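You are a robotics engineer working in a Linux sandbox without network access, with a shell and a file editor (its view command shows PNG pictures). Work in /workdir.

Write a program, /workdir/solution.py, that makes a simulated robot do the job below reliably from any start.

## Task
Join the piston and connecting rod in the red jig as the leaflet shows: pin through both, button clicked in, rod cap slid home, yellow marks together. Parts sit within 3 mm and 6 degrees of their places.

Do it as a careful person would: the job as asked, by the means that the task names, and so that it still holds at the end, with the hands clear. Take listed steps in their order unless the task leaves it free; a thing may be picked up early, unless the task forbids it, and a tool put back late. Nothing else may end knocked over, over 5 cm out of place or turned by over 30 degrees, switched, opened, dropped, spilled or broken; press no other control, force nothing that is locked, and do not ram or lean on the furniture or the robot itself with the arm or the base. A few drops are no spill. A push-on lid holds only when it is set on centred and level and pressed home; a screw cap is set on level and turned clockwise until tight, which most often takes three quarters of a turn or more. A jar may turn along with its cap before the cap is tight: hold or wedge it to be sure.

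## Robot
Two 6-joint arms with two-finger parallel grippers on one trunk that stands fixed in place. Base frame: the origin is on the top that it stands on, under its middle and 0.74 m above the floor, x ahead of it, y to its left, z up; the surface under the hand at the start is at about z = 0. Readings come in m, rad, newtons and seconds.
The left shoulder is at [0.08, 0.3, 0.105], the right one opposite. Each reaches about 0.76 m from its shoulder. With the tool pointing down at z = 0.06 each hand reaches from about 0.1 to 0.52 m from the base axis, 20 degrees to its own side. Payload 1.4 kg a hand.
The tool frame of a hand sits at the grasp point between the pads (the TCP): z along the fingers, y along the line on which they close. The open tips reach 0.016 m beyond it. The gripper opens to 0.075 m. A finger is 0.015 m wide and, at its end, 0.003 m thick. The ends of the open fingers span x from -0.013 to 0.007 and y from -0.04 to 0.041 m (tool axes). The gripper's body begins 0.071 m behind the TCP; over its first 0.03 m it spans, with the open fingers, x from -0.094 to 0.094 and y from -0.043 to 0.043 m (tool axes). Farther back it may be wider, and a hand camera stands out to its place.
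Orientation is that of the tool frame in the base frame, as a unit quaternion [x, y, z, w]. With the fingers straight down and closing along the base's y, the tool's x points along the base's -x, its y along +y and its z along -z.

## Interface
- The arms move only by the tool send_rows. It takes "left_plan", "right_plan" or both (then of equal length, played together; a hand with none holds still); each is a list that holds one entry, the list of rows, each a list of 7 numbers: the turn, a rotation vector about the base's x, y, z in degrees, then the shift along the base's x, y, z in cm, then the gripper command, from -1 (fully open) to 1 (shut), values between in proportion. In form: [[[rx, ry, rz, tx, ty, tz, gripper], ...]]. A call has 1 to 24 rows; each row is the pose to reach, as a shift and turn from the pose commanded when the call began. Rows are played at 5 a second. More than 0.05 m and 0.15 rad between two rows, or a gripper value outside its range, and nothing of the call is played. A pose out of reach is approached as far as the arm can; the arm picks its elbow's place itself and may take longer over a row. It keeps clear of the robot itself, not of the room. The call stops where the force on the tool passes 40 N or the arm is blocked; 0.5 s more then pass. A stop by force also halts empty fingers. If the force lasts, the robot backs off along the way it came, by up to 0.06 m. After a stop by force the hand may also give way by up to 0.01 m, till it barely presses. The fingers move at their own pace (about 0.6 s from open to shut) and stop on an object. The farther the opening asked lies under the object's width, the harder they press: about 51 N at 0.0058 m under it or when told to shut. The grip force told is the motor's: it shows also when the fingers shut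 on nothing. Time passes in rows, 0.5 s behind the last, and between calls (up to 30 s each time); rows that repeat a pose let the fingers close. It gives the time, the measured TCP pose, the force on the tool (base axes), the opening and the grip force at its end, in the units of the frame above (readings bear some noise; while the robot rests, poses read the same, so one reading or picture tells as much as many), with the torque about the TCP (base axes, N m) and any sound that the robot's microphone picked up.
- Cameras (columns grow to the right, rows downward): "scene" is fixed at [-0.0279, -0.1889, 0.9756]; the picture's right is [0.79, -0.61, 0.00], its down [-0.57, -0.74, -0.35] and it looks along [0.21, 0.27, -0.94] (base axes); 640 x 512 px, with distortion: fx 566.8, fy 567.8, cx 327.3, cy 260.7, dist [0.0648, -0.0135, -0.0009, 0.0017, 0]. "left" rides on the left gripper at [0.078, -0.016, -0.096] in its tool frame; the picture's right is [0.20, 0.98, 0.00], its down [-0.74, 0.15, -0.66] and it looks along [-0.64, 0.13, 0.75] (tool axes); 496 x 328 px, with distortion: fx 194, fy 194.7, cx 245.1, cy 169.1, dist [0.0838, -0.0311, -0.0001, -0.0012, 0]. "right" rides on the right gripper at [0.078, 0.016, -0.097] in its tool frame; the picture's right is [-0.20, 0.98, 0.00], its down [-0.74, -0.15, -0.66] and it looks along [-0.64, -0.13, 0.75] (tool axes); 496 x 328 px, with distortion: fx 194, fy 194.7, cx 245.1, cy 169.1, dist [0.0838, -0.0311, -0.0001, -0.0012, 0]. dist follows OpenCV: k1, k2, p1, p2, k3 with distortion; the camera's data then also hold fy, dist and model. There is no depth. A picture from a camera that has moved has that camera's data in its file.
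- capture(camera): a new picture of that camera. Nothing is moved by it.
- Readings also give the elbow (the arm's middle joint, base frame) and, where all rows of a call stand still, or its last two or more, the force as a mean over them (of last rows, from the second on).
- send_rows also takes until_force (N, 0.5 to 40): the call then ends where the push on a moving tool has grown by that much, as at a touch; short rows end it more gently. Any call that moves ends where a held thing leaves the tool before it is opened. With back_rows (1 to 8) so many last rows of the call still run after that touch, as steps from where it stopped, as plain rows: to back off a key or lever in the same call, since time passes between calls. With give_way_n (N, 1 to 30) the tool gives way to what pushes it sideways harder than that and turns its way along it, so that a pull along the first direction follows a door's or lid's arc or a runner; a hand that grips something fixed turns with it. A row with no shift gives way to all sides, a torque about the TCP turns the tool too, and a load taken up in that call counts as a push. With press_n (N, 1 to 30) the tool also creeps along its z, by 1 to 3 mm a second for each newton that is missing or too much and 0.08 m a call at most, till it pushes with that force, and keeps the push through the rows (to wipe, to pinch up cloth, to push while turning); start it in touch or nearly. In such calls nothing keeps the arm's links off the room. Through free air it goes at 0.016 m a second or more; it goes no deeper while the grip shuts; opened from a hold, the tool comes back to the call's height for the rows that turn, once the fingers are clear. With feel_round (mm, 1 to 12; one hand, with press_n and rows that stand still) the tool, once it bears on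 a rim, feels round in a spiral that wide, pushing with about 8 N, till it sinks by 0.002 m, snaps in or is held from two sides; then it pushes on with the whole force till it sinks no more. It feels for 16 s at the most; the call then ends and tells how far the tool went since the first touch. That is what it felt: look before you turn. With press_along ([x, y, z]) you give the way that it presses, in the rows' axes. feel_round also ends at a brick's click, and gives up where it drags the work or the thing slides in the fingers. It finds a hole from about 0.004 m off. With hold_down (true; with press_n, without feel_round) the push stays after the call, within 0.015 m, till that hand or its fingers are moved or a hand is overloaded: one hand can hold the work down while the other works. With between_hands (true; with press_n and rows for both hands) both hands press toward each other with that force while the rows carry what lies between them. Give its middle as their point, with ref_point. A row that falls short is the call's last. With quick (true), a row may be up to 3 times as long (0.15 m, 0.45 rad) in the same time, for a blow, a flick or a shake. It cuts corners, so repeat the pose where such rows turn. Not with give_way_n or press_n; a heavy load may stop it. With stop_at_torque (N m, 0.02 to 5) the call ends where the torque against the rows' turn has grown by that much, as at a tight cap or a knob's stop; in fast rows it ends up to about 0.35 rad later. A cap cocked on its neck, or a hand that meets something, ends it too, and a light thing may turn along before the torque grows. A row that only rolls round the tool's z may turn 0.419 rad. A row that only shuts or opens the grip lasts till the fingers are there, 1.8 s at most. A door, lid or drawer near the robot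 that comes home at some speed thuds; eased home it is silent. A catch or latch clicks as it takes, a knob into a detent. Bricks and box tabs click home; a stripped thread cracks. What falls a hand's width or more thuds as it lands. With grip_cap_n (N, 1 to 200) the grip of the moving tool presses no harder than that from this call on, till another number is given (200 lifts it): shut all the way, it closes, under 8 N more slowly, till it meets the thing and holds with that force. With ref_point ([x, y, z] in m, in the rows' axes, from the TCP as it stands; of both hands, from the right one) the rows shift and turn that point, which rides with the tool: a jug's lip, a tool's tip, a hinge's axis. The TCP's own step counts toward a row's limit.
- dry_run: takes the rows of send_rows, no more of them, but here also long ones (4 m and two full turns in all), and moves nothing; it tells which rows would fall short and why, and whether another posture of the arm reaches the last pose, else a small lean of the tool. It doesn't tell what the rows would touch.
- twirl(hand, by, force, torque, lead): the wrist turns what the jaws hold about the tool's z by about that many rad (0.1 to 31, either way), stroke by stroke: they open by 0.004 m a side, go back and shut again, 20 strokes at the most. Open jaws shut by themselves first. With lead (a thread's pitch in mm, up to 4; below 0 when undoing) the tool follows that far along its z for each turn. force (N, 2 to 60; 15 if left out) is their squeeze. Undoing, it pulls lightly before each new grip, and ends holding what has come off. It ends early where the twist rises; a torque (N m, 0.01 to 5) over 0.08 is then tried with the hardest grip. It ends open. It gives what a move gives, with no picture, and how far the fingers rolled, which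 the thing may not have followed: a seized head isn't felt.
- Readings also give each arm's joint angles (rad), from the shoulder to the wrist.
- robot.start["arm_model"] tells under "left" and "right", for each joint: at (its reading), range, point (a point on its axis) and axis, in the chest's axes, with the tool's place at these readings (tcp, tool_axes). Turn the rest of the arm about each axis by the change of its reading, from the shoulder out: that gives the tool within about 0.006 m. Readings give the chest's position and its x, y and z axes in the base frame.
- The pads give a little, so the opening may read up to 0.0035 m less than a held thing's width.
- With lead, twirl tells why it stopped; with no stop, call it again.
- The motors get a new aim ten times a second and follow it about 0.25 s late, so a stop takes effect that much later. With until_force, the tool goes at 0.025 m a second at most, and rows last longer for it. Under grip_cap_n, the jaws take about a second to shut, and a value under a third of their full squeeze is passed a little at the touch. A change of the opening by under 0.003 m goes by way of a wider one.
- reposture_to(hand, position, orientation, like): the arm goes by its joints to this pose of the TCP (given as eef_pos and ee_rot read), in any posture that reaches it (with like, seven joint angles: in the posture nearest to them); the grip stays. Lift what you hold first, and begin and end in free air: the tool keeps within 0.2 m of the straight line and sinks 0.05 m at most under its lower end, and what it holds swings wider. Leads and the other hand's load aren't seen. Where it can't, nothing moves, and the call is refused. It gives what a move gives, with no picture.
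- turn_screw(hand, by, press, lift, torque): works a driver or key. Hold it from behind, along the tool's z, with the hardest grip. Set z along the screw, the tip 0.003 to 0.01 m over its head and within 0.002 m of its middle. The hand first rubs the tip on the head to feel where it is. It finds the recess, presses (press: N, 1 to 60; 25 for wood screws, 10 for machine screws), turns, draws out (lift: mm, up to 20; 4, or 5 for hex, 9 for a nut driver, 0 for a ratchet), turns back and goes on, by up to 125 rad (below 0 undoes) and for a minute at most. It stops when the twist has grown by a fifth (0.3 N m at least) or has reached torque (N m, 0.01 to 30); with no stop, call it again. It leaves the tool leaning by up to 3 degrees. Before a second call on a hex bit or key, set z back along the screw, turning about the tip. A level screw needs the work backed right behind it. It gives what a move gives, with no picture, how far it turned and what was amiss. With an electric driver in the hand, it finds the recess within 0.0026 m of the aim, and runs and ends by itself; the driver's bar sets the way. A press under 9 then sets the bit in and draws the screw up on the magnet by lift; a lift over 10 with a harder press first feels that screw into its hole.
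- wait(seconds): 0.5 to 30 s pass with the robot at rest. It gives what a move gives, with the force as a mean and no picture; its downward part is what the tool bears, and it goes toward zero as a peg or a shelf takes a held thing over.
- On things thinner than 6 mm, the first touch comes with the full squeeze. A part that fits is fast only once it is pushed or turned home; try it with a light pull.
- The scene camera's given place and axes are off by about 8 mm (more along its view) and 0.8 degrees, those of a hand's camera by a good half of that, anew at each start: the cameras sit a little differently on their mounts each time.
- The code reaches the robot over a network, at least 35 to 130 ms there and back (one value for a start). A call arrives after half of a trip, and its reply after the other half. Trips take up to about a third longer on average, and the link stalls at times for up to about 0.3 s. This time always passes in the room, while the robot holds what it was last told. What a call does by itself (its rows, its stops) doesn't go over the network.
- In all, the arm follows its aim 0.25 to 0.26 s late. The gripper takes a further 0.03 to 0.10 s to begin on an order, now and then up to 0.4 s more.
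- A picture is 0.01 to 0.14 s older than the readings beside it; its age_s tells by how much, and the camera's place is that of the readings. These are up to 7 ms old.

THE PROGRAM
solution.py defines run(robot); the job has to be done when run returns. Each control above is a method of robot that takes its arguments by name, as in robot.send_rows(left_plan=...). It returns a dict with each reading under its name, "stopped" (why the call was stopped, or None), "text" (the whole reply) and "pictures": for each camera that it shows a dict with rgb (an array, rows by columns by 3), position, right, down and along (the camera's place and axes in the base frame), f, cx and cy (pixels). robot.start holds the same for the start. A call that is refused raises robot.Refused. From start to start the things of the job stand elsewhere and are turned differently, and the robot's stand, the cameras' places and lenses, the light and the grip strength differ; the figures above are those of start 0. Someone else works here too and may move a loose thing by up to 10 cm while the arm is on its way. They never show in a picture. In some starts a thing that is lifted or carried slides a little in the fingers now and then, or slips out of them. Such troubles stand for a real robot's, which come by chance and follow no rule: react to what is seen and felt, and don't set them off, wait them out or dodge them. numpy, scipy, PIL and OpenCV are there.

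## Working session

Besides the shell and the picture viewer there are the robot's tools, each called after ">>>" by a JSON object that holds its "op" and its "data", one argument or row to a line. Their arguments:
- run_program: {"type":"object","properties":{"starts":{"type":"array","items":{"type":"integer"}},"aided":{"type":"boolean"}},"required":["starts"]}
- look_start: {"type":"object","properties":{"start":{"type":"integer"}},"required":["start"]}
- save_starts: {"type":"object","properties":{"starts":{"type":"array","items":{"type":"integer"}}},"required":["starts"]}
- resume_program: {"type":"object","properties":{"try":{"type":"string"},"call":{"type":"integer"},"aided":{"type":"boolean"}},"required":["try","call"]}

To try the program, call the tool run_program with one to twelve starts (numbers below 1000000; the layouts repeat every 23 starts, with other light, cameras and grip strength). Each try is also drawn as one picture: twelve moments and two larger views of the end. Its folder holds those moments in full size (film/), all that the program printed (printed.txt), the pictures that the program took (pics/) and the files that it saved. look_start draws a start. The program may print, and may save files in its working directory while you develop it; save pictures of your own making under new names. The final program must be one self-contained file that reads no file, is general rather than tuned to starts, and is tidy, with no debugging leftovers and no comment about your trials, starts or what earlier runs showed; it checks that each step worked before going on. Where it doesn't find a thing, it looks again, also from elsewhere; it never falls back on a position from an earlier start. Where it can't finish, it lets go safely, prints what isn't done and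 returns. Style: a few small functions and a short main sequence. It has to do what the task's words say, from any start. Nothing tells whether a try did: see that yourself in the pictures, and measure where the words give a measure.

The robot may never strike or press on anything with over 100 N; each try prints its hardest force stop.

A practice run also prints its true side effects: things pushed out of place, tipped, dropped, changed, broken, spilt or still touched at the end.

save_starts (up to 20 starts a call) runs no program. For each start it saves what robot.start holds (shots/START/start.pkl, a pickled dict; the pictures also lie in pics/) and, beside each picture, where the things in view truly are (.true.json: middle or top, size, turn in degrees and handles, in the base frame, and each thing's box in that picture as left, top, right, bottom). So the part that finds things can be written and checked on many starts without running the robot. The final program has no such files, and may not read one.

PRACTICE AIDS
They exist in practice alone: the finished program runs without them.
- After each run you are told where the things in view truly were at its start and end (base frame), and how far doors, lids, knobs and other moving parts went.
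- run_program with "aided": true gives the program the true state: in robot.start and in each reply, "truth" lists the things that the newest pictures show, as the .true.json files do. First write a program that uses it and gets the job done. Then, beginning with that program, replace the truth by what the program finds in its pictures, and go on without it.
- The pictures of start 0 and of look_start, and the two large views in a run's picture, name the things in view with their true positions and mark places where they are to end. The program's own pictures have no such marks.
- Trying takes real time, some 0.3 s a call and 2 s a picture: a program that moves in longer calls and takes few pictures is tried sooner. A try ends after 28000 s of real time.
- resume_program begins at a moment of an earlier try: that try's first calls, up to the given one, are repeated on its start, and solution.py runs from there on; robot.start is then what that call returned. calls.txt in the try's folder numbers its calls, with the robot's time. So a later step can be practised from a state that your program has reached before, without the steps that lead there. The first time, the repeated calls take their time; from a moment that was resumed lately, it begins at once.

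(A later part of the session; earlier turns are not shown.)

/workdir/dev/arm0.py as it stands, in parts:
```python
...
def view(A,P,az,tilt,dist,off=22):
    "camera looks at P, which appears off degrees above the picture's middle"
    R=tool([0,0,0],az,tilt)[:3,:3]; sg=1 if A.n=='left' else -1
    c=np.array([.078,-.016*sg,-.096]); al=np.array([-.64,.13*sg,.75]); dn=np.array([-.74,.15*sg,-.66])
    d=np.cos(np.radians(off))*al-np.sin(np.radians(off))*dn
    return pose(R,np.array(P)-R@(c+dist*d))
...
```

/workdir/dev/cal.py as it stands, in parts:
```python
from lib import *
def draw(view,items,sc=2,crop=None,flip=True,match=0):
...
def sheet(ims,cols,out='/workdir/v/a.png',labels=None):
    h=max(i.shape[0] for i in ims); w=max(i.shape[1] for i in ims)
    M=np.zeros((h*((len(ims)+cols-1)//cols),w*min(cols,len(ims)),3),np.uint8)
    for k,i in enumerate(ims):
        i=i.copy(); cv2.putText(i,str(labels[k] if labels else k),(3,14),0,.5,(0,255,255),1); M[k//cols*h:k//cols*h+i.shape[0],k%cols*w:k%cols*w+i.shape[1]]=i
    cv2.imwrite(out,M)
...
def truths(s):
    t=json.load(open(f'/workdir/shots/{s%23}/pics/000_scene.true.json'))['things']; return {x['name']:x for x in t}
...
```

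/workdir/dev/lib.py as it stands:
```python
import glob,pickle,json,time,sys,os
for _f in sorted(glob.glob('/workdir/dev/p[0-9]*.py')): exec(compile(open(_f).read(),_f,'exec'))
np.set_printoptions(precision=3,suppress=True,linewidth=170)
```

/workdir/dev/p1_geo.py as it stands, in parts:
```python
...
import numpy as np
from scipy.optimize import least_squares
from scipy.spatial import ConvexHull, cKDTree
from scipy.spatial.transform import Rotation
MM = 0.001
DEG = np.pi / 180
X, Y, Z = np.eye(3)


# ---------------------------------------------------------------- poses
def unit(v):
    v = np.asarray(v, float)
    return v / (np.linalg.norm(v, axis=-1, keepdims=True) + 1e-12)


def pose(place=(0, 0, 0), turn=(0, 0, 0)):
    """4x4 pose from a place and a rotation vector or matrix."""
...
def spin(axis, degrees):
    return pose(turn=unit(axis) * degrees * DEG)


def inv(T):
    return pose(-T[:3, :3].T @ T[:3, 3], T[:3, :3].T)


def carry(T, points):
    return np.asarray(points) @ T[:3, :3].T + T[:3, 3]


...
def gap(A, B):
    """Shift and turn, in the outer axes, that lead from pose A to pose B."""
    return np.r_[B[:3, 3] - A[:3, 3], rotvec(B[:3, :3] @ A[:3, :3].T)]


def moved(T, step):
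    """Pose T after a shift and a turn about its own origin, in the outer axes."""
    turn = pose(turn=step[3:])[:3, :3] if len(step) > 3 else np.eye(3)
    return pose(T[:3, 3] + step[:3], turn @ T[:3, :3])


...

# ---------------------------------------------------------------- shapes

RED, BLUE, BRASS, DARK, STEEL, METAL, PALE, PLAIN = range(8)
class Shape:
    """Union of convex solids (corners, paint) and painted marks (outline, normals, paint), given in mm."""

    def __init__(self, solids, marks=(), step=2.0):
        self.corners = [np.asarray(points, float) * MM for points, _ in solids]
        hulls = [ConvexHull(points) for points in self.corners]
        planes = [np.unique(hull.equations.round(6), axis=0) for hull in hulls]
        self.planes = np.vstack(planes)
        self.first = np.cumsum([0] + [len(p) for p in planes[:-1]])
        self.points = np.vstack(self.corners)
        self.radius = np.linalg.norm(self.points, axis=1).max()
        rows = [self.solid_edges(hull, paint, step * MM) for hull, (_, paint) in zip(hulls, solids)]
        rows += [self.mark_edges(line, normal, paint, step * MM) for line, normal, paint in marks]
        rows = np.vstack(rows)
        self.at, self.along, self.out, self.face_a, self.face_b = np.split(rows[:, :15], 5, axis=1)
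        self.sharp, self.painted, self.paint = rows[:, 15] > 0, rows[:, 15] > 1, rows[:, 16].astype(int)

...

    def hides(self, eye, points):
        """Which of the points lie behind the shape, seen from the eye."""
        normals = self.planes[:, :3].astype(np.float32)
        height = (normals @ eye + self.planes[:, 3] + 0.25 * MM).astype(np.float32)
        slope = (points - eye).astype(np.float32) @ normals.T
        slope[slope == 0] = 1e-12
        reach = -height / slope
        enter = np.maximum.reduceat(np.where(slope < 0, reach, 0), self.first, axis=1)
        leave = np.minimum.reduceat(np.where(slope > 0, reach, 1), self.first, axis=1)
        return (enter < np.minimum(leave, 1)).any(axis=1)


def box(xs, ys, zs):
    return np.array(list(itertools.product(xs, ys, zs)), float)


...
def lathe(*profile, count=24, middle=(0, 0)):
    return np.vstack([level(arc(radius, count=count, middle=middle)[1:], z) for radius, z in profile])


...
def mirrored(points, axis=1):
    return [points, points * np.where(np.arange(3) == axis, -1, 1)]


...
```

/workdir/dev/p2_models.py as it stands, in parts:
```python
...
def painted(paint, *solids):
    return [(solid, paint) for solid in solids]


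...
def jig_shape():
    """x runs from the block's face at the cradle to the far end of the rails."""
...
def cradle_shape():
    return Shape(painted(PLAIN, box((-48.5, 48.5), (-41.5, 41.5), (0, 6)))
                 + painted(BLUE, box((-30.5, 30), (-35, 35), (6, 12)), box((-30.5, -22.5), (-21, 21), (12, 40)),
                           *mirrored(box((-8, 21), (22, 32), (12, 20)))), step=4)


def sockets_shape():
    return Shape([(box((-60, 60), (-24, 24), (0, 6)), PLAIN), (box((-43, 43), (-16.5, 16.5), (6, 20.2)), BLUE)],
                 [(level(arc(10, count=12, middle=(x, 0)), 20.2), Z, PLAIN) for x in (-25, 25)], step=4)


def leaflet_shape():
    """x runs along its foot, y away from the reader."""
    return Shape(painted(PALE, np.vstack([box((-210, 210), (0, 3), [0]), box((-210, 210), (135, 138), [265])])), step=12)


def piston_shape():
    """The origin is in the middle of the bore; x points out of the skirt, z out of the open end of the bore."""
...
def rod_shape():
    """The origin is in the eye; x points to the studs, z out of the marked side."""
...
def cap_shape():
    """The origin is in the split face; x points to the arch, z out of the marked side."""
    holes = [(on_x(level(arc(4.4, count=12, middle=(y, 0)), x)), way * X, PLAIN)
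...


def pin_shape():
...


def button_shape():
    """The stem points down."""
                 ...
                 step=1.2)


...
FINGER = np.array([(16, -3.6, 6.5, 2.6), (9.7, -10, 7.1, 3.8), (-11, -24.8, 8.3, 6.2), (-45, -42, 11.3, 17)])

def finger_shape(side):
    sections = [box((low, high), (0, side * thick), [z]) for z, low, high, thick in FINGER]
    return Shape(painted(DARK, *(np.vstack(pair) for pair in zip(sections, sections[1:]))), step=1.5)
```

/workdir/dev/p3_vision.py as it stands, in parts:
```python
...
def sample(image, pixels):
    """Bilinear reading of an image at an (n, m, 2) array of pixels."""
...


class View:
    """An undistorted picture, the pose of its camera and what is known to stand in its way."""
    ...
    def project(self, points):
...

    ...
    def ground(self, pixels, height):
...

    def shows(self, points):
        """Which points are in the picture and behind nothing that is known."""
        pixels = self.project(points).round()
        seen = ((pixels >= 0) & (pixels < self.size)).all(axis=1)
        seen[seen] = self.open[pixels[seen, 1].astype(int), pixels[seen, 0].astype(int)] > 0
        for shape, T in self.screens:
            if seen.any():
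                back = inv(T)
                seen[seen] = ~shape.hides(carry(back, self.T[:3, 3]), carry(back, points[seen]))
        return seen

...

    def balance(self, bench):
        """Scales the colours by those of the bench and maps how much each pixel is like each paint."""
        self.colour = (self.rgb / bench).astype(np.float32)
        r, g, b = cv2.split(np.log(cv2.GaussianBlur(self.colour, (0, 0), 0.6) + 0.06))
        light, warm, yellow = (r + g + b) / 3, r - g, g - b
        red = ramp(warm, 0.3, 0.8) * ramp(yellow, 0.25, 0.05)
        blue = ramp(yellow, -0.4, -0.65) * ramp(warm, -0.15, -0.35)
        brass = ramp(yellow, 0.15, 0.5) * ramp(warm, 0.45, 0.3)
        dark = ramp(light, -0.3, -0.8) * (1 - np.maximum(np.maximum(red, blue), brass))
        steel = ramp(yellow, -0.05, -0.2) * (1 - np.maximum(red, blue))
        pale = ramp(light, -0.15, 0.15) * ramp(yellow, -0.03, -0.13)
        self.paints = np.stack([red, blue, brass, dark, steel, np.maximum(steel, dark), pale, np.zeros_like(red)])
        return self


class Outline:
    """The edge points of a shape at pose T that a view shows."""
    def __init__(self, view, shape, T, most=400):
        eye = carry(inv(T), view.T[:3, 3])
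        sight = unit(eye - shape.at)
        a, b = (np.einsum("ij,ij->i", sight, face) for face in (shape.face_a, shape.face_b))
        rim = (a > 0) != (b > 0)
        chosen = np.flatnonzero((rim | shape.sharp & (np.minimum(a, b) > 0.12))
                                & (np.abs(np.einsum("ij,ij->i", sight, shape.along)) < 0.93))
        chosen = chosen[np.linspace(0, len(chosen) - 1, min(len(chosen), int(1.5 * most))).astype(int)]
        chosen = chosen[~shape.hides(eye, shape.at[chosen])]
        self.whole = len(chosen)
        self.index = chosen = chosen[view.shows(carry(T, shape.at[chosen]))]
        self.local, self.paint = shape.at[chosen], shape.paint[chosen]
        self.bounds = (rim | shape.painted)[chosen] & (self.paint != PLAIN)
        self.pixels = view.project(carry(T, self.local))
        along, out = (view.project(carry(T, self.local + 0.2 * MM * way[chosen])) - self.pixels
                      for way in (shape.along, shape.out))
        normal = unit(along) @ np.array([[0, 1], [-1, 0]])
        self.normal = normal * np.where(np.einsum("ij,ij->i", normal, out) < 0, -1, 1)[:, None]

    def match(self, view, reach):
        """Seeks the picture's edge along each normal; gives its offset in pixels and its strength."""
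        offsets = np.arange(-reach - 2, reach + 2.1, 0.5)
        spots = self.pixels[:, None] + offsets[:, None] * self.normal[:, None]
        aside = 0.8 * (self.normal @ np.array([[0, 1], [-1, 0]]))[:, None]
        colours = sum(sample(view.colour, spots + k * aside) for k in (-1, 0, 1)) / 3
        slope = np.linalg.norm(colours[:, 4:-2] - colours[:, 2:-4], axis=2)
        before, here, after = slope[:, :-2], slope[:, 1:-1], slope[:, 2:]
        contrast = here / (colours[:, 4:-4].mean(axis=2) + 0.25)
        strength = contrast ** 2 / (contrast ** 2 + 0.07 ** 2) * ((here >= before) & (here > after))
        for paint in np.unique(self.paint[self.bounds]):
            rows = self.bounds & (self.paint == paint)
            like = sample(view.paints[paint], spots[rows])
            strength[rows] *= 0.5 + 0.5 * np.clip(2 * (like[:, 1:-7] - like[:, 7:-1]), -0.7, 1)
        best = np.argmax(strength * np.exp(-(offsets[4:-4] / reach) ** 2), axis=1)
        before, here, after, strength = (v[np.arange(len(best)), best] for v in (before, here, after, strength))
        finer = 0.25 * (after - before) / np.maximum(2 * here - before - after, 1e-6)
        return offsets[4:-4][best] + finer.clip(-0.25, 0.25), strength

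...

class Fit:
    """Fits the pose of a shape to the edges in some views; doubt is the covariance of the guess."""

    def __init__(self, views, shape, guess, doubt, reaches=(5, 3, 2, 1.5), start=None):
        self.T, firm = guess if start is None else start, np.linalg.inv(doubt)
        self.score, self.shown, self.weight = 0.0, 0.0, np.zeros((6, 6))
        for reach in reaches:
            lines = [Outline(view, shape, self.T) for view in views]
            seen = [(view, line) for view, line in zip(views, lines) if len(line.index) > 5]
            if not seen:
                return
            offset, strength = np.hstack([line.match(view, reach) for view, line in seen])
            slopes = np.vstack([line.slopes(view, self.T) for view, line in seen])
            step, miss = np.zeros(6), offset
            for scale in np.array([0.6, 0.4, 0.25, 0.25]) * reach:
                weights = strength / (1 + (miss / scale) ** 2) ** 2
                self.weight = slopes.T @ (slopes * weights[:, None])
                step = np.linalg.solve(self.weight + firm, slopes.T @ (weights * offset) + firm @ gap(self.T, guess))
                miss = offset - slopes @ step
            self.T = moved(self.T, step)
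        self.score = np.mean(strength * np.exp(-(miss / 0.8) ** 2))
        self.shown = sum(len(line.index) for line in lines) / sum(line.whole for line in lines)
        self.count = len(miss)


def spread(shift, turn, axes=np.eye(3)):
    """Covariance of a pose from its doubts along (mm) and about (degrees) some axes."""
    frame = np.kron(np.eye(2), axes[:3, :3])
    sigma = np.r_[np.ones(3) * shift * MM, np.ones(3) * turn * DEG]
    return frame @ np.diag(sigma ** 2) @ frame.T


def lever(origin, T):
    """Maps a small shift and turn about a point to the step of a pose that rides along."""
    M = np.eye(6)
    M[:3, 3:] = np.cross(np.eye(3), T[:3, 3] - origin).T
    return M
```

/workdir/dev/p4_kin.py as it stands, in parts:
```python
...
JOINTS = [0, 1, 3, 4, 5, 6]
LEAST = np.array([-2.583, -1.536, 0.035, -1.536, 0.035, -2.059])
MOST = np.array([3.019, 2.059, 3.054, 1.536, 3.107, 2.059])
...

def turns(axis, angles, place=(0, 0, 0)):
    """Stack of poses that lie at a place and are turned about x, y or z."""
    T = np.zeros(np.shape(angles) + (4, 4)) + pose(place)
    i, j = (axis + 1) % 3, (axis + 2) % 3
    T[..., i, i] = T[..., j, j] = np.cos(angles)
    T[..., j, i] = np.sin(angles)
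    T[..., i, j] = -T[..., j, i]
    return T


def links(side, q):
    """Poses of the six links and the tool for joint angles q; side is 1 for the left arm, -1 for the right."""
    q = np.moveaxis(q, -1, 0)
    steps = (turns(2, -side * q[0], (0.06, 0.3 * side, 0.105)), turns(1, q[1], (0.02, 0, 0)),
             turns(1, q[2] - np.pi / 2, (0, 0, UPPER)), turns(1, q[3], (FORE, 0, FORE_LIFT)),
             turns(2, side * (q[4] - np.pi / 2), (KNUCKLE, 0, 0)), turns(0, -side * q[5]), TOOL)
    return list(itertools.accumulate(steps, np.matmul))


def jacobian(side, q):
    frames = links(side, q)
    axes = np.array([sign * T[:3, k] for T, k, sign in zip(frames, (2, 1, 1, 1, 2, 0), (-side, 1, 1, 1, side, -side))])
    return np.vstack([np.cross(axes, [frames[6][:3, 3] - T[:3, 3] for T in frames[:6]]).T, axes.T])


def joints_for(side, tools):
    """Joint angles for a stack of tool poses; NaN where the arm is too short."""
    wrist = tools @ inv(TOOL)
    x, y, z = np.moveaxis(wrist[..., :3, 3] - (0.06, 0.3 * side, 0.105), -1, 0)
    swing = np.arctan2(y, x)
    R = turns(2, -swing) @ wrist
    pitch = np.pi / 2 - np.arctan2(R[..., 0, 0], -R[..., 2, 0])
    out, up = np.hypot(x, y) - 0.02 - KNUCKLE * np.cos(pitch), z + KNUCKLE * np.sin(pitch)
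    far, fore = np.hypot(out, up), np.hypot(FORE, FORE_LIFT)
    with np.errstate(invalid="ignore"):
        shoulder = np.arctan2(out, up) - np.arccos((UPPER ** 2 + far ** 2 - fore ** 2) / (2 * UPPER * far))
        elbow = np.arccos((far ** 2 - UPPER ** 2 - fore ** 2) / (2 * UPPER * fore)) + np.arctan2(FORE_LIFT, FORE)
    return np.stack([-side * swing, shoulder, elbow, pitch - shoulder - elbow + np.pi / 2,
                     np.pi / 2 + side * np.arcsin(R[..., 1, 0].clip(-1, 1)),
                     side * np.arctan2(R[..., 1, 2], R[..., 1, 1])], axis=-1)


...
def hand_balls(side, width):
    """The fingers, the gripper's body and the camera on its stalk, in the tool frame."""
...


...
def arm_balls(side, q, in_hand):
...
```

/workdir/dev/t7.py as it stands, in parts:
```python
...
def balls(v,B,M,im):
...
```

```bash
cd /workdir/dev; python - <<'E'
s=open('p1_geo.py').read()
s=s.replace('''    def __init__(self, solids, marks=(), step=2.0):
        self.corners = [np.asarray(points, float) * MM for points, _ in solids]
        hulls = [ConvexHull(points) for points in self.corners]
''','''    def __init__(self, solids, marks=(), step=2.0, creases=True):
        hulls = [ConvexHull(np.asarray(points, float) * MM) for points, _ in solids]
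''').replace('''        self.points = np.vstack(self.corners)
        self.radius = np.linalg.norm(self.points, axis=1).max()
''','''        self.points = np.vstack([hull.points for hull in hulls])
        self.middle = (self.points.min(axis=0) + self.points.max(axis=0)) / 2
        self.radius = np.linalg.norm(self.points - self.middle, axis=1).max()
''').replace("self.sharp, self.painted, self.paint = rows[:, 15] > 0, rows[:, 15] > 1, rows[:, 16].astype(int)",
"self.sharp, self.painted = (rows[:, 15] > 0) & creases, rows[:, 15] > 1\n        self.paint = rows[:, 16].astype(int)")
a=s.index('    def hides'); b=s.index('def box(')
s=s[:a]+'''    def hides(self, eye, points, growth=-0.25 * MM):
        """Which of the points lie behind the shape, seen from the eye."""
        hidden = np.linalg.norm(np.cross(unit(points - eye), self.middle - eye), axis=1) < self.radius + 2 * MM
        normals = self.planes[:, :3].astype(np.float32)
        height = (normals @ eye + self.planes[:, 3] - growth).astype(np.float32)
        slope = (points[hidden] - eye).astype(np.float32) @ normals.T
        slope[slope == 0] = 1e-12
        reach = -height / slope
        enter = np.maximum.reduceat(np.where(slope < 0, reach, 0), self.first, axis=1)
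        leave = np.minimum.reduceat(np.where(slope > 0, reach, 1), self.first, axis=1)
        hidden[hidden] = (enter < np.minimum(leave, 1)).any(axis=1)
        return hidden


'''+s[b:]
s=s.replace("from scipy.optimize import least_squares\nfrom scipy.spatial import ConvexHull, cKDTree","from scipy.spatial import ConvexHull")
s=s.replace('''# ---------------------------------------------------------------- shapes
''','''def turns(axis, angles, place=(0, 0, 0)):
    """Stack of poses that lie at a place and are turned about x, y or z."""
    T = np.zeros(np.shape(angles) + (4, 4)) + pose(place)
    i, j = (axis + 1) % 3, (axis + 2) % 3
    T[..., i, i] = T[..., j, j] = np.cos(angles)
    T[..., j, i] = np.sin(angles)
    T[..., i, j] = -T[..., j, i]
    return T


def spread(shift, turn, axes=np.eye(3)):
    """Covariance of a pose from its doubts along (mm) and about (degrees) some axes."""
    frame = np.kron(np.eye(2), axes[:3, :3])
    sigma = np.r_[np.ones(3) * shift * MM, np.ones(3) * turn * DEG]
    return frame @ np.diag(sigma ** 2) @ frame.T


def swing(origin, T, shift, turn):
    """Covariance of a pose that rides on something that shifts and turns about an origin."""
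    M = np.eye(6)
    M[:3, 3:] = np.cross(np.eye(3), T[:3, 3] - origin).T
    return M @ spread(shift, turn) @ M.T


# ---------------------------------------------------------------- shapes
''')
open('p1_geo.py','w').write(s)
s=open('p4_kin.py').read()
a=s.index('def turns('); b=s.index('def links(')
s=s[:a]+s[b:]
s=s.replace("swing = np.arctan2(y, x)","bearing = np.arctan2(y, x)").replace("turns(2, -swing)","turns(2, -bearing)").replace("-side * swing","-side * bearing")
open('p4_kin.py','w').write(s)

s=open('p2_models.py').read()
a=s.index('def finger_shape')
s=s[:a]+'''def fingers_shape(width):
    sections = [box((low, high), (width / 2, width / 2 + thick), [z]) for z, low, high, thick in FINGER]
    solids = [solid for pair in zip(sections, sections[1:]) for solid in mirrored(np.vstack(pair))]
    return Shape(painted(DARK, *solids), creases=False)


def fixtures_shape():
    """The mast with its head and the plates under the arms, in the base frame."""
    return Shape(painted(PLAIN, lathe((52, 0), (52, 50), (36, 55), (36, 100), count=12, middle=(-8, 0)),
                         np.vstack([lathe((26, 90), count=8, middle=(-12, 0)), lathe((30, 640), count=8, middle=(-250, 0))]),
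                         box((-330, -170), (-70, 70), (600, 760)), *mirrored(box((22, 98), (198, 402), (0, 8)))), step=200)


def backdrop_shape():
    """The wall and the cartons along it, from the jig's row."""
    return Shape(painted(PLAIN, box((-1500, 1500), (395, 600), (0, 900)), box((-1500, 1500), (300, 400), (0, 90))), step=2000)


class Kind:
    """A shape, the ways in which it rests on the bench and a blob of paint (place and size, mm) to spot it by."""

    def __init__(self, shape, paint, heart, size, rests, sure=0.45, blur=0.3):
        self.shape, self.paint, self.heart, self.size = shape, paint, np.array(heart) * MM, size * MM
        self.sure, self.blur = sure, blur
        self.rests = np.array([pose((0, 0, -carry(T, shape.points)[:, 2].min())) @ spin(Z, yaw) @ T
                               for T, yaws in rests for yaw in np.arange(yaws) * 360 / yaws])


FLAT = np.eye(4)
KINDS = {
    "jig": Kind(jig_shape(), RED, (100, 0, 40), 90, [(FLAT, 60)], 0.4),
    "cradle": Kind(cradle_shape(), BLUE, (0, 0, 15), 60, [(FLAT, 24)], 0.25, 1.5),
    "sockets": Kind(sockets_shape(), BLUE, (0, 0, 18), 40, [(FLAT, 24)], 0.25, 1.0),
    "leaflet": Kind(leaflet_shape(), PALE, (0, 0, 0), 0, [(FLAT, 1)], 0.3, 3.0),
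    "piston": Kind(piston_shape(), METAL, (-4, 0, 8), 60,
                   [(spin(X, roll), 18) for roll in (-30, 0, 30, 90, -90)] + [(spin(Y, 90), 12)], 0.4),
    "rod": Kind(rod_shape(), BRASS, (132, -31, 10), 10, [(FLAT, 72)]),
    "pin": Kind(pin_shape(), METAL, (0, 0, 0), 19, [(FLAT, 1), (spin(Y, 90), 18)]),
    "button": Kind(button_shape(), BRASS, (0, 0, 2), 20,
                   [(FLAT, 1), (spin(Y, 180), 1), (spin(Y, 90), 18), (spin(Y, 62), 18)]),
    "cap": Kind(cap_shape(), BRASS, (7, -31, 10), 10, [(FLAT, 36)]),
}
PARTS = ("piston", "rod", "pin", "button", "cap")
FINGERS, FIXTURES, BACKDROP = fingers_shape(75), fixtures_shape(), backdrop_shape()
'''
open('p2_models.py','w').write(s)

s=open('p3_vision.py').read()
a=s.index('    def shows('); b=s.index('    def balance(')
s=s[:a]+'''    def scale(self, point):
        """Pixels to the metre at a point."""
        return self.focal[0] / max((point - self.T[:3, 3]) @ self.T[:3, 2], 0.02)

    def cover(self, balls):
        for ball in balls[(balls[:, :3] - self.T[:3, 3]) @ self.T[:3, 2] > 0.05]:
            middle = self.project(ball[:3]).clip(-9999, 9999).astype(int)
            cv2.circle(self.open, middle.tolist(), int((ball[3] + 0.012) * self.scale(ball[:3])), 0, -1)

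    def shows(self, points, itself=None):
        """Which points are in the picture and behind nothing that is known."""
        pixels = self.project(points).round()
        seen = ((pixels >= 0) & (pixels < self.size)).all(axis=1) & ((points - self.T[:3, 3]) @ self.T[:3, 2] > 0.02)
        seen[seen] = self.open[pixels[seen, 1].astype(int), pixels[seen, 0].astype(int)] > 0
        for shape, T in self.screens:
            if shape is not itself and seen.any():
                back = inv(T)
                seen[seen] = ~shape.hides(carry(back, self.T[:3, 3]), carry(back, points[seen]), 0.8 * MM)
        return seen

    def bench_colours(self):
        """Samples of the bare bench in front of the arms."""
        grid = box(np.linspace(0.05, 0.45, 30), np.linspace(-0.5, 0.5, 75), [0])
        grid = np.vstack([grid[self.shows(grid)], grid[:1]])
        colours = sample(self.rgb, self.project(grid)[None])[0] + 1
        tint = np.log(colours[:, :2] / colours[:, 1:])
        return colours[(np.abs(tint - (0.12, 0.25)) < 0.22).all(axis=1) & (colours[:, 1] > 0.6 * np.median(colours[:, 1]))]

'''+s[b:]
s=s.replace("view.shows(carry(T, shape.at[chosen]))]","view.shows(carry(T, shape.at[chosen]), shape)]")
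s=s.replace('''    def match(self, view, reach):''','''    def rate(self, view, pixels, span):
        """How well the outline suits the picture at each of a stack of placings, looking a span to either side."""
        inner, outer = pixels - span * self.normal, pixels + span * self.normal
        a, b = sample(view.colour, inner), sample(view.colour, outer)
        contrast = np.linalg.norm(a - b, axis=2) / ((a + b).mean(axis=2) / 2 + 0.25)
        merit = 0.5 * contrast ** 2 / (contrast ** 2 + 0.2 ** 2)
        for paint in np.unique(self.paint[self.bounds]):
            rows = self.bounds & (self.paint == paint)
            merit[:, rows] += 0.5 * (sample(view.paints[paint], inner[:, rows]) - sample(view.paints[paint], outer[:, rows]))
        return (merit * sample(view.open, pixels)).sum(axis=1) / (0.7 * len(self.index) + 0.3 * self.whole)

    def match(self, view, reach):''')
a=s.index('class Fit:')
s=s[:a]+'''class Fit:
    """The pose of a shape, fitted to a view's edges from a start; doubt is the covariance of the guess."""

    def __init__(self, view, shape, guess, doubt, start, reaches=(4, 3, 2, 1.5)):
        self.T, firm = start, np.linalg.inv(doubt + 1e-10 * np.eye(6))
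        self.score = self.shown = self.merit = 0.0
        for reach in reaches:
            line = Outline(view, shape, self.T)
            if len(line.index) < 12:
                return
            (offset, strength), slopes = line.match(view, reach), line.slopes(view, self.T)
            miss = offset
            for scale in np.array([0.6, 0.4, 0.25, 0.25]) * reach:
                weights = strength / (1 + (miss / scale) ** 2) ** 2
                self.weight = slopes.T @ (slopes * weights[:, None])
                step = np.linalg.solve(self.weight + firm, slopes.T @ (weights * offset) + firm @ gap(self.T, guess))
                miss = offset - slopes @ step
            self.T = moved(self.T, step)
        self.score = np.mean(strength * np.exp(-(miss / 0.8) ** 2))
        self.shown = len(line.index) / line.whole
        self.step = gap(guess, self.T)
        self.pull = (self.weight + firm) @ self.step
        self.merit = self.score * (0.6 + 0.4 * self.shown) - 0.002 * self.step @ firm @ self.step


def locate(view, shape, guess, doubt, tries=3):
    """The best fit near a guess; the wider the doubt, the more starts are tried."""
    line, starts = Outline(view, shape, guess, 120), [guess]
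    if len(line.index) > 11:
        slopes = line.slopes(view, guess)
        wide = np.sqrt(np.einsum("ij,jk,ik", slopes, doubt, slopes) / len(slopes))
        if wide > 1.2:
            span = np.clip(wide / 4, 1.5, 6)
            steps = DICE.multivariate_normal(np.zeros(6), 1.5 * doubt, int(min(2500, 60 * wide ** 2)), check_valid="ignore")
            points = carry(guess, line.local)
            points = points + steps[:, None, :3] + np.cross(steps[:, None, 3:], points - guess[:3, 3])
            best = np.argsort(-line.rate(view, view.project(points), span))[:tries]
            starts += [moved(guess, step) for step in steps[best]]
    reaches = (4, 3, 2, 1.5) if len(starts) == 1 else (2 * span + 2, span + 2, 3, 2, 1.5)
    return max((Fit(view, shape, guess, doubt, start, reaches) for start in starts), key=lambda fit: fit.merit)


def blobs(view, kind, near, radius, count):
    """Pixels within a radius of a place where a blob of the kind's paint and size stands out."""
    pixels = np.stack(np.meshgrid(*(np.arange(0, n, 2) for n in view.size)), axis=-1).reshape(-1, 2)
    points = view.ground(pixels, carry(kind.rests[0], kind.heart)[2])
    far = np.linalg.norm(points - view.T[:3, 3], axis=1)
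    inside = (np.linalg.norm(points[:, :2] - near[:2], axis=1) < radius) & (far < 0.003 * view.focal[0] + 0.3)
    pixels, points, far = pixels[inside], points[inside], far[inside]
    if not len(pixels):
        return []
    size = max(1.2, 0.3 * kind.size * view.focal[0] / np.percentile(far, 50))
    paint = view.paints[kind.paint] * view.open
    strength = (cv2.GaussianBlur(paint, (0, 0), size) - 0.7 * cv2.GaussianBlur(paint, (0, 0), 2.5 * size))
    peaks = (strength == cv2.dilate(strength, np.ones((5, 5)))) & (strength > 0.04)
    strength = cv2.dilate(strength * peaks, np.ones((2, 2)))[pixels[:, 1], pixels[:, 0]]
    order = np.argsort(-strength)[:np.count_nonzero(strength)]
    return pixels[order[view.shows(points[order], kind.shape)][:count]]


def resting_doubt(name, T, shift=6, yaw=8):
    doubt = spread((shift, shift, 0.3), (1, 1, yaw) if name in PARTS else (0.1, 0.1, yaw))
    return doubt + spread(0, (18 if name == "piston" else 0, 0, 0), T)


def search(view, name, near, radius, count=3):
    """Fits of a thing that rests on the bench within a radius of a place, the best first."""
    kind, fits = KINDS[name], []
    for pixel in blobs(view, kind, near, radius, count):
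        rated = []
        for rest in kind.rests:
            heart = carry(rest, kind.heart)
            T = moved(rest, view.ground(pixel, heart[2]) - heart)
            line, scale = Outline(view, kind.shape, T, 100), view.scale(T[:3, 3])
            if len(line.index) > max(11, 0.35 * line.whole):
                span = np.clip(0.07 * kind.size * scale, 1.5, 6)
                shifts = box(*[np.linspace(-1, 1, 9) * (0.35 * kind.size + 2 * MM)] * 2, [0])
                merits = line.rate(view, view.project(carry(T, line.local) + shifts[:, None]), span)
                rated.append((merits.max(), moved(T, shifts[merits.argmax()]), span))
        found = [Fit(view, kind.shape, T, resting_doubt(name, T) + swing(view.T[:3, 3], T, 1.5, 0.4), T,
                     (2 * span + 2, span + 2, 3, 2, 1.5))
                 for _, T, span in sorted(rated, key=lambda row: -row[0])[:6]]
        fits += sorted(found, key=lambda fit: -fit.merit)[:1]
    return sorted(fits, key=lambda fit: -fit.merit)
'''
open('p3_vision.py','w').write(s)
s=open('p1_geo.py').read()
s=s.replace("X, Y, Z = np.eye(3)\n","X, Y, Z = np.eye(3)\nDICE = np.random.default_rng(0)\n")
open('p1_geo.py','w').write(s)
E
cat > p5_belief.py <<'E'


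# ---------------------------------------------------------------- belief

def nudged(value, step):
    return moved(value, step) if value.ndim == 2 else value + step


class Belief:
    """Kalman filter over named poses and vectors. A function of the means gives any pose that depends on them."""

    def __init__(self):
        self.mean, self.slots, self.cov = {}, {}, np.zeros((0, 0))

    def put(self, name, value, doubt, slopes=0):
        """Sets a value; slopes tell how it depends on what was believed before."""
        known = len(self.cov)
        slot = self.slots.setdefault(name, np.arange(known, known + len(doubt)))
        change = np.eye(max(known, slot[-1] + 1), known)
        change[slot] = slopes
        self.mean[name], self.cov = value, change @ self.cov @ change.T
        self.cov[np.ix_(slot, slot)] += doubt

    def linearise(self, function):
        T, slopes = function(self.mean), np.zeros((6, len(self.cov)))
        for name, value in self.mean.items():
            def change(step):
                return gap(T, function({**self.mean, name: nudged(value, step * 1e-5)})) / 1e-5

            slot = self.slots[name]
            if np.abs(change(np.sqrt(np.arange(2, len(slot) + 2)))).max() > 1e-7:
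                slopes[:, slot] = np.array([change(step) for step in np.eye(len(slot))]).T
        return T, slopes

    def derive(self, name, function, doubt):
        T, slopes = self.linearise(function)
        self.put(name, T, doubt, slopes)

    def loosen(self, name, doubt):
        self.cov[np.ix_(self.slots[name], self.slots[name])] += doubt

    def update(self, slopes, weight, pull, blur):
        """Takes in a measurement in information form, made no sharper than the covariance blur."""
        soften = np.linalg.inv(np.eye(6) + weight @ blur)
        weight, pull, cross = soften @ weight, soften @ pull, self.cov @ slopes.T
        gain = cross @ np.linalg.inv(np.eye(6) + weight @ slopes @ cross)
        step, self.cov = gain @ pull, self.cov - gain @ weight @ cross.T
        self.cov = (self.cov + self.cov.T) / 2
        self.mean = {name: nudged(value, step[self.slots[name]]) for name, value in self.mean.items()}
E
cat > p6_arm.py <<'E'


# ---------------------------------------------------------------- one arm

class Setback(Exception):
    """A move or a step did not work out."""


STIFFNESS = np.array([80, 80, 80, 10, 10, 10.0])
FRICTION = np.array([7, 19, 20, 28, 23, 17]) * 1e-3

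# How the true joints differ from their readings, as mean and doubt: a fixed offset, a sag under the hand's
# weight and some play for each, then the lean of the arm's foot.
FAULTS = np.array([(0, 0.017)] * 6 + [(0, 0), (0.025, 0.02), (0, 0.025), (0.12, 0.04), (0.11, 0.04), (0.05, 0.05)]
                  + [(-0.002, 0.002)] * 6 + [(0, 0.005)] * 2)


def reading(reply, name):
    return pose(reply[f"{name}_eef_pos"], Rotation.from_quat(reply[f"{name}_ee_rot"]).as_matrix())


def eased(count):
    return (1 - np.cos(np.linspace(0, np.pi, count + 1)[1:, None])) / 2


class Arm:
    """Drives the soft joints of one arm: each is aimed past its goal by as much as friction holds it back."""

    def __init__(self, robot, name, belief):
        self.robot, self.name, self.belief, self.side = robot, name, belief, 1 if name == "left" else -1
        self.read(robot.start)
        self.aim, self.seen_at, self.heading = self.q.copy(), self.q.copy(), np.zeros(6)
        self.friction, self.bias = FRICTION.copy(), np.zeros(6)
        self.opening, self.held, self.weight = self.width, None, 0.0
        belief.put(name, FAULTS[:, 0], np.diag(FAULTS[:, 1] ** 2))
        belief.put(f"{name} drift", np.zeros(6), DRIFT)

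    def read(self, reply):
        self.q = np.array(reply[f"{self.name}_joint angles"])[JOINTS]
        self.width, self.sound = reply[f"{self.name}_gripper_width"], reply["text"]

    def kinship(self, q):
        """How much of the error that is left over at the last look still holds at q."""
        return np.exp(-np.sum((q - self.seen_at) ** 2) / (2 * 0.35 ** 2))

    def model(self, q):
        """The true pose of the tool at readings q, as a function of the belief."""
        slopes, kinship = jacobian(self.side, q), self.kinship(q)
        lever = -(slopes[:3] + np.cross(slopes[3:].T, -0.1 * links(self.side, q)[6][:3, 2]).T)[2]
        foot, terms = pose((0.06, 0.3 * self.side, 0)), np.array([np.ones(6), lever, self.heading])

        def tool(mean):
            faults = mean[self.name]
            T = links(self.side, q + (faults[:18].reshape(3, 6) * terms).sum(axis=0))[6]
            return moved(foot @ pose(turn=(*faults[18:], 0)) @ inv(foot) @ T, kinship * mean[f"{self.name} drift"])
        return tool

    def tool(self, q=None):
        return self.model(self.q if q is None else q)(self.belief.mean)

    def age_drift(self):
        name, kinship = f"{self.name} drift", self.kinship(self.q)
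        slopes = kinship * np.eye(len(self.belief.cov))[self.belief.slots[name]]
        self.belief.put(name, kinship * self.belief.mean[name], (1 - kinship ** 2) * DRIFT + 0.01 * DRIFT, slopes)
        self.seen_at = self.q.copy()

    def joints(self, T):
        """The readings at which the tool truly has pose T."""
        q = joints_for(self.side, T)
        for _ in range(2):
            if np.isnan(q).any():
                raise Setback("out of reach")
            q = joints_for(self.side, T @ inv(self.tool(q)) @ links(self.side, q)[6])
        if not (slack(q) > 0.03):
            raise Setback("out of reach")
        return q

    def send(self, aims):
        """Plays the aims as rows, with more rows between them where they lie too far apart."""
        tools = [links(self.side, self.aim)[6]]
        for start, end in zip([self.aim, *aims], np.clip(aims, LEAST + 0.04, MOST - 0.04)):
            step = gap(tools[-1], links(self.side, end)[6])
            count = 1 + int(max(np.linalg.norm(step[:3]) / 0.04, np.linalg.norm(step[3:]) / 0.125))
            tools += list(links(self.side, np.linspace(start, end, count + 1)[1:])[6])
        self.aim = end
        for k in range(0, len(tools) - 1, 24):
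            steps = [gap(tools[k], T) for T in tools[k + 1:k + 25]]
            rows = [[*(step[3:] / DEG), *(100 * step[:3]), float(np.clip(1 - self.opening / 0.0375, -1, 1))] for step in steps]
            reply = self.robot.send_rows(**{f"{self.name}_plan": [rows]})
            self.read(reply)
            if reply["stopped"] or any("out of reach" in key for key in reply):
                self.aim = self.q.copy()
                raise Setback(f"the {self.name} arm was held up: {reply['stopped'] or 'out of reach'}")

    def load(self, q, force):
        """How far the aim must lie past q for the hand to carry its load and push with a force."""
        return jacobian(self.side, q)[:3].T @ (force + self.weight * Z) / STIFFNESS

    def follow(self, path, force=np.zeros(3), free=True):
        """Moves along a path of readings; a free move also teaches the joints' friction."""
        start, last, aim, aims = self.q, self.q, self.aim - self.load(self.q, np.zeros(3)), []
        for q in path:
            going = np.abs(q - last) > 0.002
            self.heading = np.where(going, np.sign(q - last), self.heading)
            last = np.where(going, q, last)
            aim = np.where(going, q + self.bias + self.friction * self.heading, aim)
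            aims.append(aim + self.load(q, force))
        self.send(aims + aims[-1:])
        if free:
            short = np.where(np.abs(self.q - start) > 0.01, last - self.q, 0).clip(-0.02, 0.02)
            self.bias = self.bias + 0.3 * short
            self.friction = np.clip(self.friction + 0.25 * short * self.heading, 0.5 * FRICTION, 2 * FRICTION)

    def sweep(self, postures):
        """Goes through postures on straight lines of the joints, easing into each."""
        path = [self.q]
        for q in postures:
            path += list(path[-1] + (q - path[-1]) * eased(3 + int(np.abs(q - path[-1]).max() / 0.085)))
        self.follow(path[1:])

    def glide(self, T, speed=0.04):
        """Goes to a pose on a straight line."""
        start = self.tool()
        step = gap(start, T)
        count = 2 + int(max(np.linalg.norm(step[:3]) / (0.2 * speed), np.linalg.norm(step[3:]) / 0.06))
        self.follow([self.joints(moved(start, step * share)) for share in eased(count)])

    def grip(self, opening):
        self.opening = opening
        self.send([self.aim] * 5)


DRIFT = spread(1.2, 0.3)


def slack(q):
    """How far the joints are from their ends."""
    return np.nan_to_num(np.minimum(q - LEAST, MOST - q).min(axis=-1), nan=-1)
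E
cat > t8.py <<'E'
from cal import *
t=time.time()
ims=[]
for s in list(range(23))+[32]:
    st=pickle.load(open(f'../shots/{s}/start.pkl','rb')); v=View(st['pictures']['scene'])
    for sd,n in ((1,'left'),(-1,'right')): v.cover(arm_balls(sd,np.array(st[n+'_joint angles'])[JOINTS],hand_balls(sd,.075)))
    v.screens=[(FIXTURES,np.eye(4))]; v.balance(np.median(v.bench_colours(),axis=0)); items=[]; out=f'{s} '
    tr=truths(s); names={'piston':'piston','rod':'connecting rod','pin':'gudgeon pin','button':'pin button','cap':'rod cap'}
    for n in ('jig','cradle','sockets')+PARTS:
        t=time.time()
        near,r=(np.array([.27,0,0]),.4) if n=='jig' else (carry(J,[-.21,0,0]),.16) if n=='cradle' else (carry(J,[.36,0,0]),.16) if n=='sockets' else (carry(J,[.07,0,0]),.55)
        F=search(v,n,near,r)
        if not F: out+=f'{n[:3]} none | '; continue
        f=F[0]
        if n=='jig': J=f.T
        err=np.linalg.norm(carry(f.T,KINDS[n].shape.middle)-tr[names[n]]['centre'])*1000 if n in names and names[n] in tr else -1
        out+=f'{n[:3]} {f.score:.2f}/{f.shown:.1f} '+(f'e{err:.0f} ' if n in names else f'{np.arctan2(f.T[1,0],f.T[0,0])/DEG:.0f} '+(str(carry(inv(J),f.T[:3,3])[:2].round(2)) if n!='jig' else ''))+'| '
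        if f.score>.35: v.screens.append((KINDS[n].shape,f.T))
        items.append((KINDS[n].shape,f.T))
    print(out); ims.append(draw(v,items,1,None,False))
sheet(ims[:6],3)
E
sed -i 's/^from lib import \*/from lib import *\nfrom scipy.spatial import cKDTree\nfrom scipy.optimize import least_squares/' cal.py; time python t8.py
```

```text
0 jig 0.43/1.0 -89 | cra 0.37/0.6 -3 [-0.24  0.03]| soc 0.42/1.0 91 [ 0.34 -0.01]| pis 0.39/0.9 e14 | rod 0.65/1.0 e7 | pin 0.38/0.8 e119 | but 0.67/0.8 e6 | cap 0.63/1.0 e8 | 
1 jig 0.60/0.9 -89 | cra 0.55/1.0 -90 [-0.24  0.04]| soc 0.38/0.6 -89 [ 0.39 -0.01]| pis 0.32/0.3 e600 | rod 0.34/0.4 e251 | pin 0.43/1.0 e79 | but 0.69/0.5 e24 | cap 0.79/0.7 e24 | 
2 jig 0.57/1.0 -90 | cra 0.38/0.4 180 [-0.23  0.02]| soc 0.60/1.0 90 [ 0.34 -0.01]| pis 0.48/1.0 e15 | rod 0.70/1.0 e15 | pin 0.52/0.5 e267 | but 0.69/0.9 e16 | cap 0.52/1.0 e16 | 
3 jig 0.64/1.0 -89 | cra 0.57/0.3 91 [-0.22  0.03]| soc 0.52/1.0 91 [ 0.35 -0.01]| pis 0.36/0.9 e15 | rod 0.64/1.0 e19 | pin 0.56/0.2 e456 | but 0.66/1.0 e23 | cap 0.54/1.0 e20 | 
4 jig 0.49/1.0 -90 | cra none | soc 0.59/1.0 90 [ 0.34 -0.01]| pis 0.28/1.0 e25 | rod 0.75/1.0 e1 | pin 0.38/1.0 e302 | but 0.87/1.0 e3 | cap 0.62/1.0 e2 | 
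5 jig 0.50/1.0 -91 | cra none | soc 0.56/1.0 89 [ 0.34 -0.01]| pis 0.34/0.8 e19 | rod 0.65/1.0 e7 | pin 0.38/0.8 e513 | but 0.75/1.0 e1 | cap 0.71/1.0 e6 | 
6 jig 0.52/1.0 -90 | cra none | soc 0.54/1.0 -90 [ 0.37 -0.01]| pis 0.34/1.0 e16 | rod 0.68/1.0 e18 | pin 0.57/0.4 e514 | but 0.87/1.0 e23 | cap 0.70/1.0 e17 | 
7 jig 0.45/1.0 -89 | cra 0.51/0.4 -96 [-0.23  0.02]| soc 0.65/1.0 91 [ 0.34 -0.01]| pis 0.38/0.7 e725 | rod 0.63/1.0 e18 | pin 0.88/0.5 e565 | but 0.71/1.0 e371 | cap 0.50/1.0 e16 | 
8 jig 0.61/0.8 -91 | cra 0.40/0.3 -92 [-0.22  0.03]| soc 0.58/1.0 90 [ 0.36 -0.01]| pis 0.39/0.3 e317 | rod 0.58/1.0 e25 | pin 0.87/0.1 e280 | but 0.87/1.0 e28 | cap 0.61/1.0 e26 | 
9 jig 0.71/1.0 -45 | cra 0.46/1.0 -46 [-0.22  0.02]| soc none | pis 0.50/1.0 e27 | rod 0.73/1.0 e29 | pin 0.70/0.2 e329 | but 0.76/1.0 e30 | cap 0.65/0.5 e35 | 
10 jig 0.54/1.0 -89 | cra 0.46/1.0 -89 [-0.19  0.03]| soc 0.61/0.7 -89 [ 0.38 -0.01]| pis 0.49/1.0 e11 | rod 0.60/1.0 e6 | pin 0.43/0.8 e206 | but 0.88/1.0 e4 | cap 0.32/1.0 e483 | 
11 jig 0.46/1.0 -90 | cra 0.44/1.0 -94 [-0.2   0.02]| soc 0.39/0.5 -89 [ 0.36 -0.01]| pis 0.31/0.8 e305 | rod 0.61/1.0 e8 | pin 0.78/0.1 e241 | but 0.86/1.0 e10 | cap 0.53/1.0 e8 | 
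12 jig 0.47/1.0 -91 | cra 0.36/1.0 -90 [-0.2   0.03]| soc 0.45/1.0 89 [ 0.37 -0.01]| pis 0.26/0.9 e32 | rod 0.62/1.0 e4 | pin 0.54/0.2 e271 | but 0.63/1.0 e2 | cap 0.55/1.0 e3 | 
13 jig 0.41/0.5 -89 | cra 0.41/0.7 -78 [-0.26  0.03]| soc 0.64/1.0 91 [ 0.33 -0.01]| pis 0.36/1.0 e39 | rod 0.66/0.8 e35 | pin 0.42/0.9 e444 | but 0.82/1.0 e26 | cap 0.63/1.0 e30 | 
14 jig 0.47/1.0 -91 | cra 0.50/0.6 -90 [-0.21  0.02]| soc 0.49/1.0 89 [ 0.37 -0.01]| pis 0.34/0.7 e303 | rod 0.61/1.0 e15 | pin 0.55/0.5 e441 | but 0.75/1.0 e12 | cap 0.63/1.0 e18 | 
15 jig 0.41/1.0 -89 | cra 0.54/0.6 -89 [-0.2   0.02]| soc 0.61/0.5 -89 [ 0.38 -0.01]| pis 0.29/1.0 e33 | rod 0.67/1.0 e17 | pin 0.43/0.8 e365 | but 0.63/1.0 e14 | cap 0.53/1.0 e15 | 
16 jig 0.53/0.9 -90 | cra 0.33/0.4 -178 [-0.2   0.02]| soc 0.52/1.0 90 [ 0.37 -0.01]| pis 0.31/0.8 e378 | rod 0.66/0.9 e10 | pin 0.39/0.6 e333 | but 0.62/1.0 e11 | cap 0.63/1.0 e10 | 
17 jig 0.42/1.0 -89 | cra none | soc 0.56/1.0 91 [ 0.34 -0.01]| pis 0.31/1.0 e411 | rod 0.65/1.0 e30 | pin 0.57/0.6 e322 | but 0.75/1.0 e25 | cap 0.52/1.0 e22 | 
18 jig 0.46/1.0 -91 | cra 0.41/1.0 -91 [-0.2   0.03]| soc 0.57/1.0 -91 [ 0.38 -0.01]| pis 0.30/0.8 e126 | rod 0.69/1.0 e8 | pin 0.71/0.2 e278 | but 0.67/0.8 e5 | cap 0.64/1.0 e6 | 
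19 jig 0.49/1.0 -91 | cra 0.48/0.6 -89 [-0.2   0.02]| soc 0.57/1.0 -90 [ 0.37 -0.01]| pis 0.32/1.0 e15 | rod 0.70/1.0 e14 | pin 0.50/0.5 e241 | but 0.83/1.0 e14 | cap 0.60/1.0 e15 | 
20 jig 0.66/1.0 -45 | cra 0.44/1.0 -45 [-0.22  0.03]| soc 0.49/1.0 -45 [ 0.36 -0.01]| pis 0.32/1.0 e18 | rod 0.69/1.0 e14 | pin 0.57/0.6 e518 | but 0.64/1.0 e13 | cap 0.58/1.0 e12 | 
21 jig 0.24/1.0 133 | cra none | soc none | pis 0.29/0.9 e726 | rod 0.67/0.9 e4 | pin 0.44/1.0 e409 | but 0.71/1.0 e2 | cap 0.58/1.0 e1 | 
22 jig 0.72/1.0 -90 | cra none | soc 0.58/1.0 90 [ 0.36 -0.01]| pis 0.41/0.5 e22 | rod 0.73/1.0 e12 | pin 0.33/0.9 e340 | but 0.80/1.0 e12 | cap 0.67/1.0 e11 | 
32 jig 0.39/0.8 -46 | cra 0.46/0.8 -45 [-0.19  0.02]| soc none | pis 0.26/0.6 e121 | rod 0.64/0.7 e26 | pin 0.55/1.0 e159 | but 0.89/1.0 e35 | cap 0.42/0.7 e504 | 
real	2m13.917s
user	2m29.528s
sys	0m0.361s
```

```bash
cd /workdir/dev; cat > t9.py <<'E'
from cal import *
ims=[]
for s in (0,2,4,6,8,10,12,14,17,19,20,21):
    st=pickle.load(open(f'../shots/{s}/start.pkl','rb')); v=View(st['pictures']['scene'])
    for sd,n in ((1,'left'),(-1,'right')): v.cover(arm_balls(sd,np.array(st[n+'_joint angles'])[JOINTS],hand_balls(sd,.075)))
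    v.screens=[(FIXTURES,np.eye(4))]; b=np.median(v.bench_colours(),axis=0); v.balance(b); tr=truths(s); print(s,b,np.log(b[:2]/b[1:]))
    col=[]
    for n,h,sc in (('piston',40,2),('gudgeon pin',20,4)):
        bx=tr[n].get('box',[0,0,0,0]); c=((bx[0]+bx[2])/2,(bx[1]+bx[3])/2); P=v.ground(np.array(c),.02)
        col.append(draw(v,[],sc,(P,h),False))
        keep=v.colour; v.colour=np.dstack([v.paints[DARK],v.paints[STEEL],v.paints[STEEL]])*1.3; col.append(draw(v,[],sc,(P,h),False)); v.colour=keep
    ims.append(np.vstack(col))
sheet(ims,12)
E
python t9.py
```

```text
0 [147.266 125.322 100.509] [0.161 0.221]
2 [153.053 139.037 114.347] [0.096 0.196]
4 [163.666 153.814 135.421] [0.062 0.127]
6 [140.978 127.011 101.404] [0.104 0.225]
8 [123.525 109.836  85.81 ] [0.117 0.247]
10 [142.209 125.944 104.931] [0.121 0.183]
12 [146.882 134.704 111.297] [0.087 0.191]
14 [188.455 185.332 167.551] [0.017 0.101]
17 [188.95  165.867 138.172] [0.13  0.183]
19 [151.473 139.469 114.677] [0.083 0.196]
20 [155.522 141.781 116.219] [0.093 0.199]
21 [168.766 152.088 130.591] [0.104 0.152]
```

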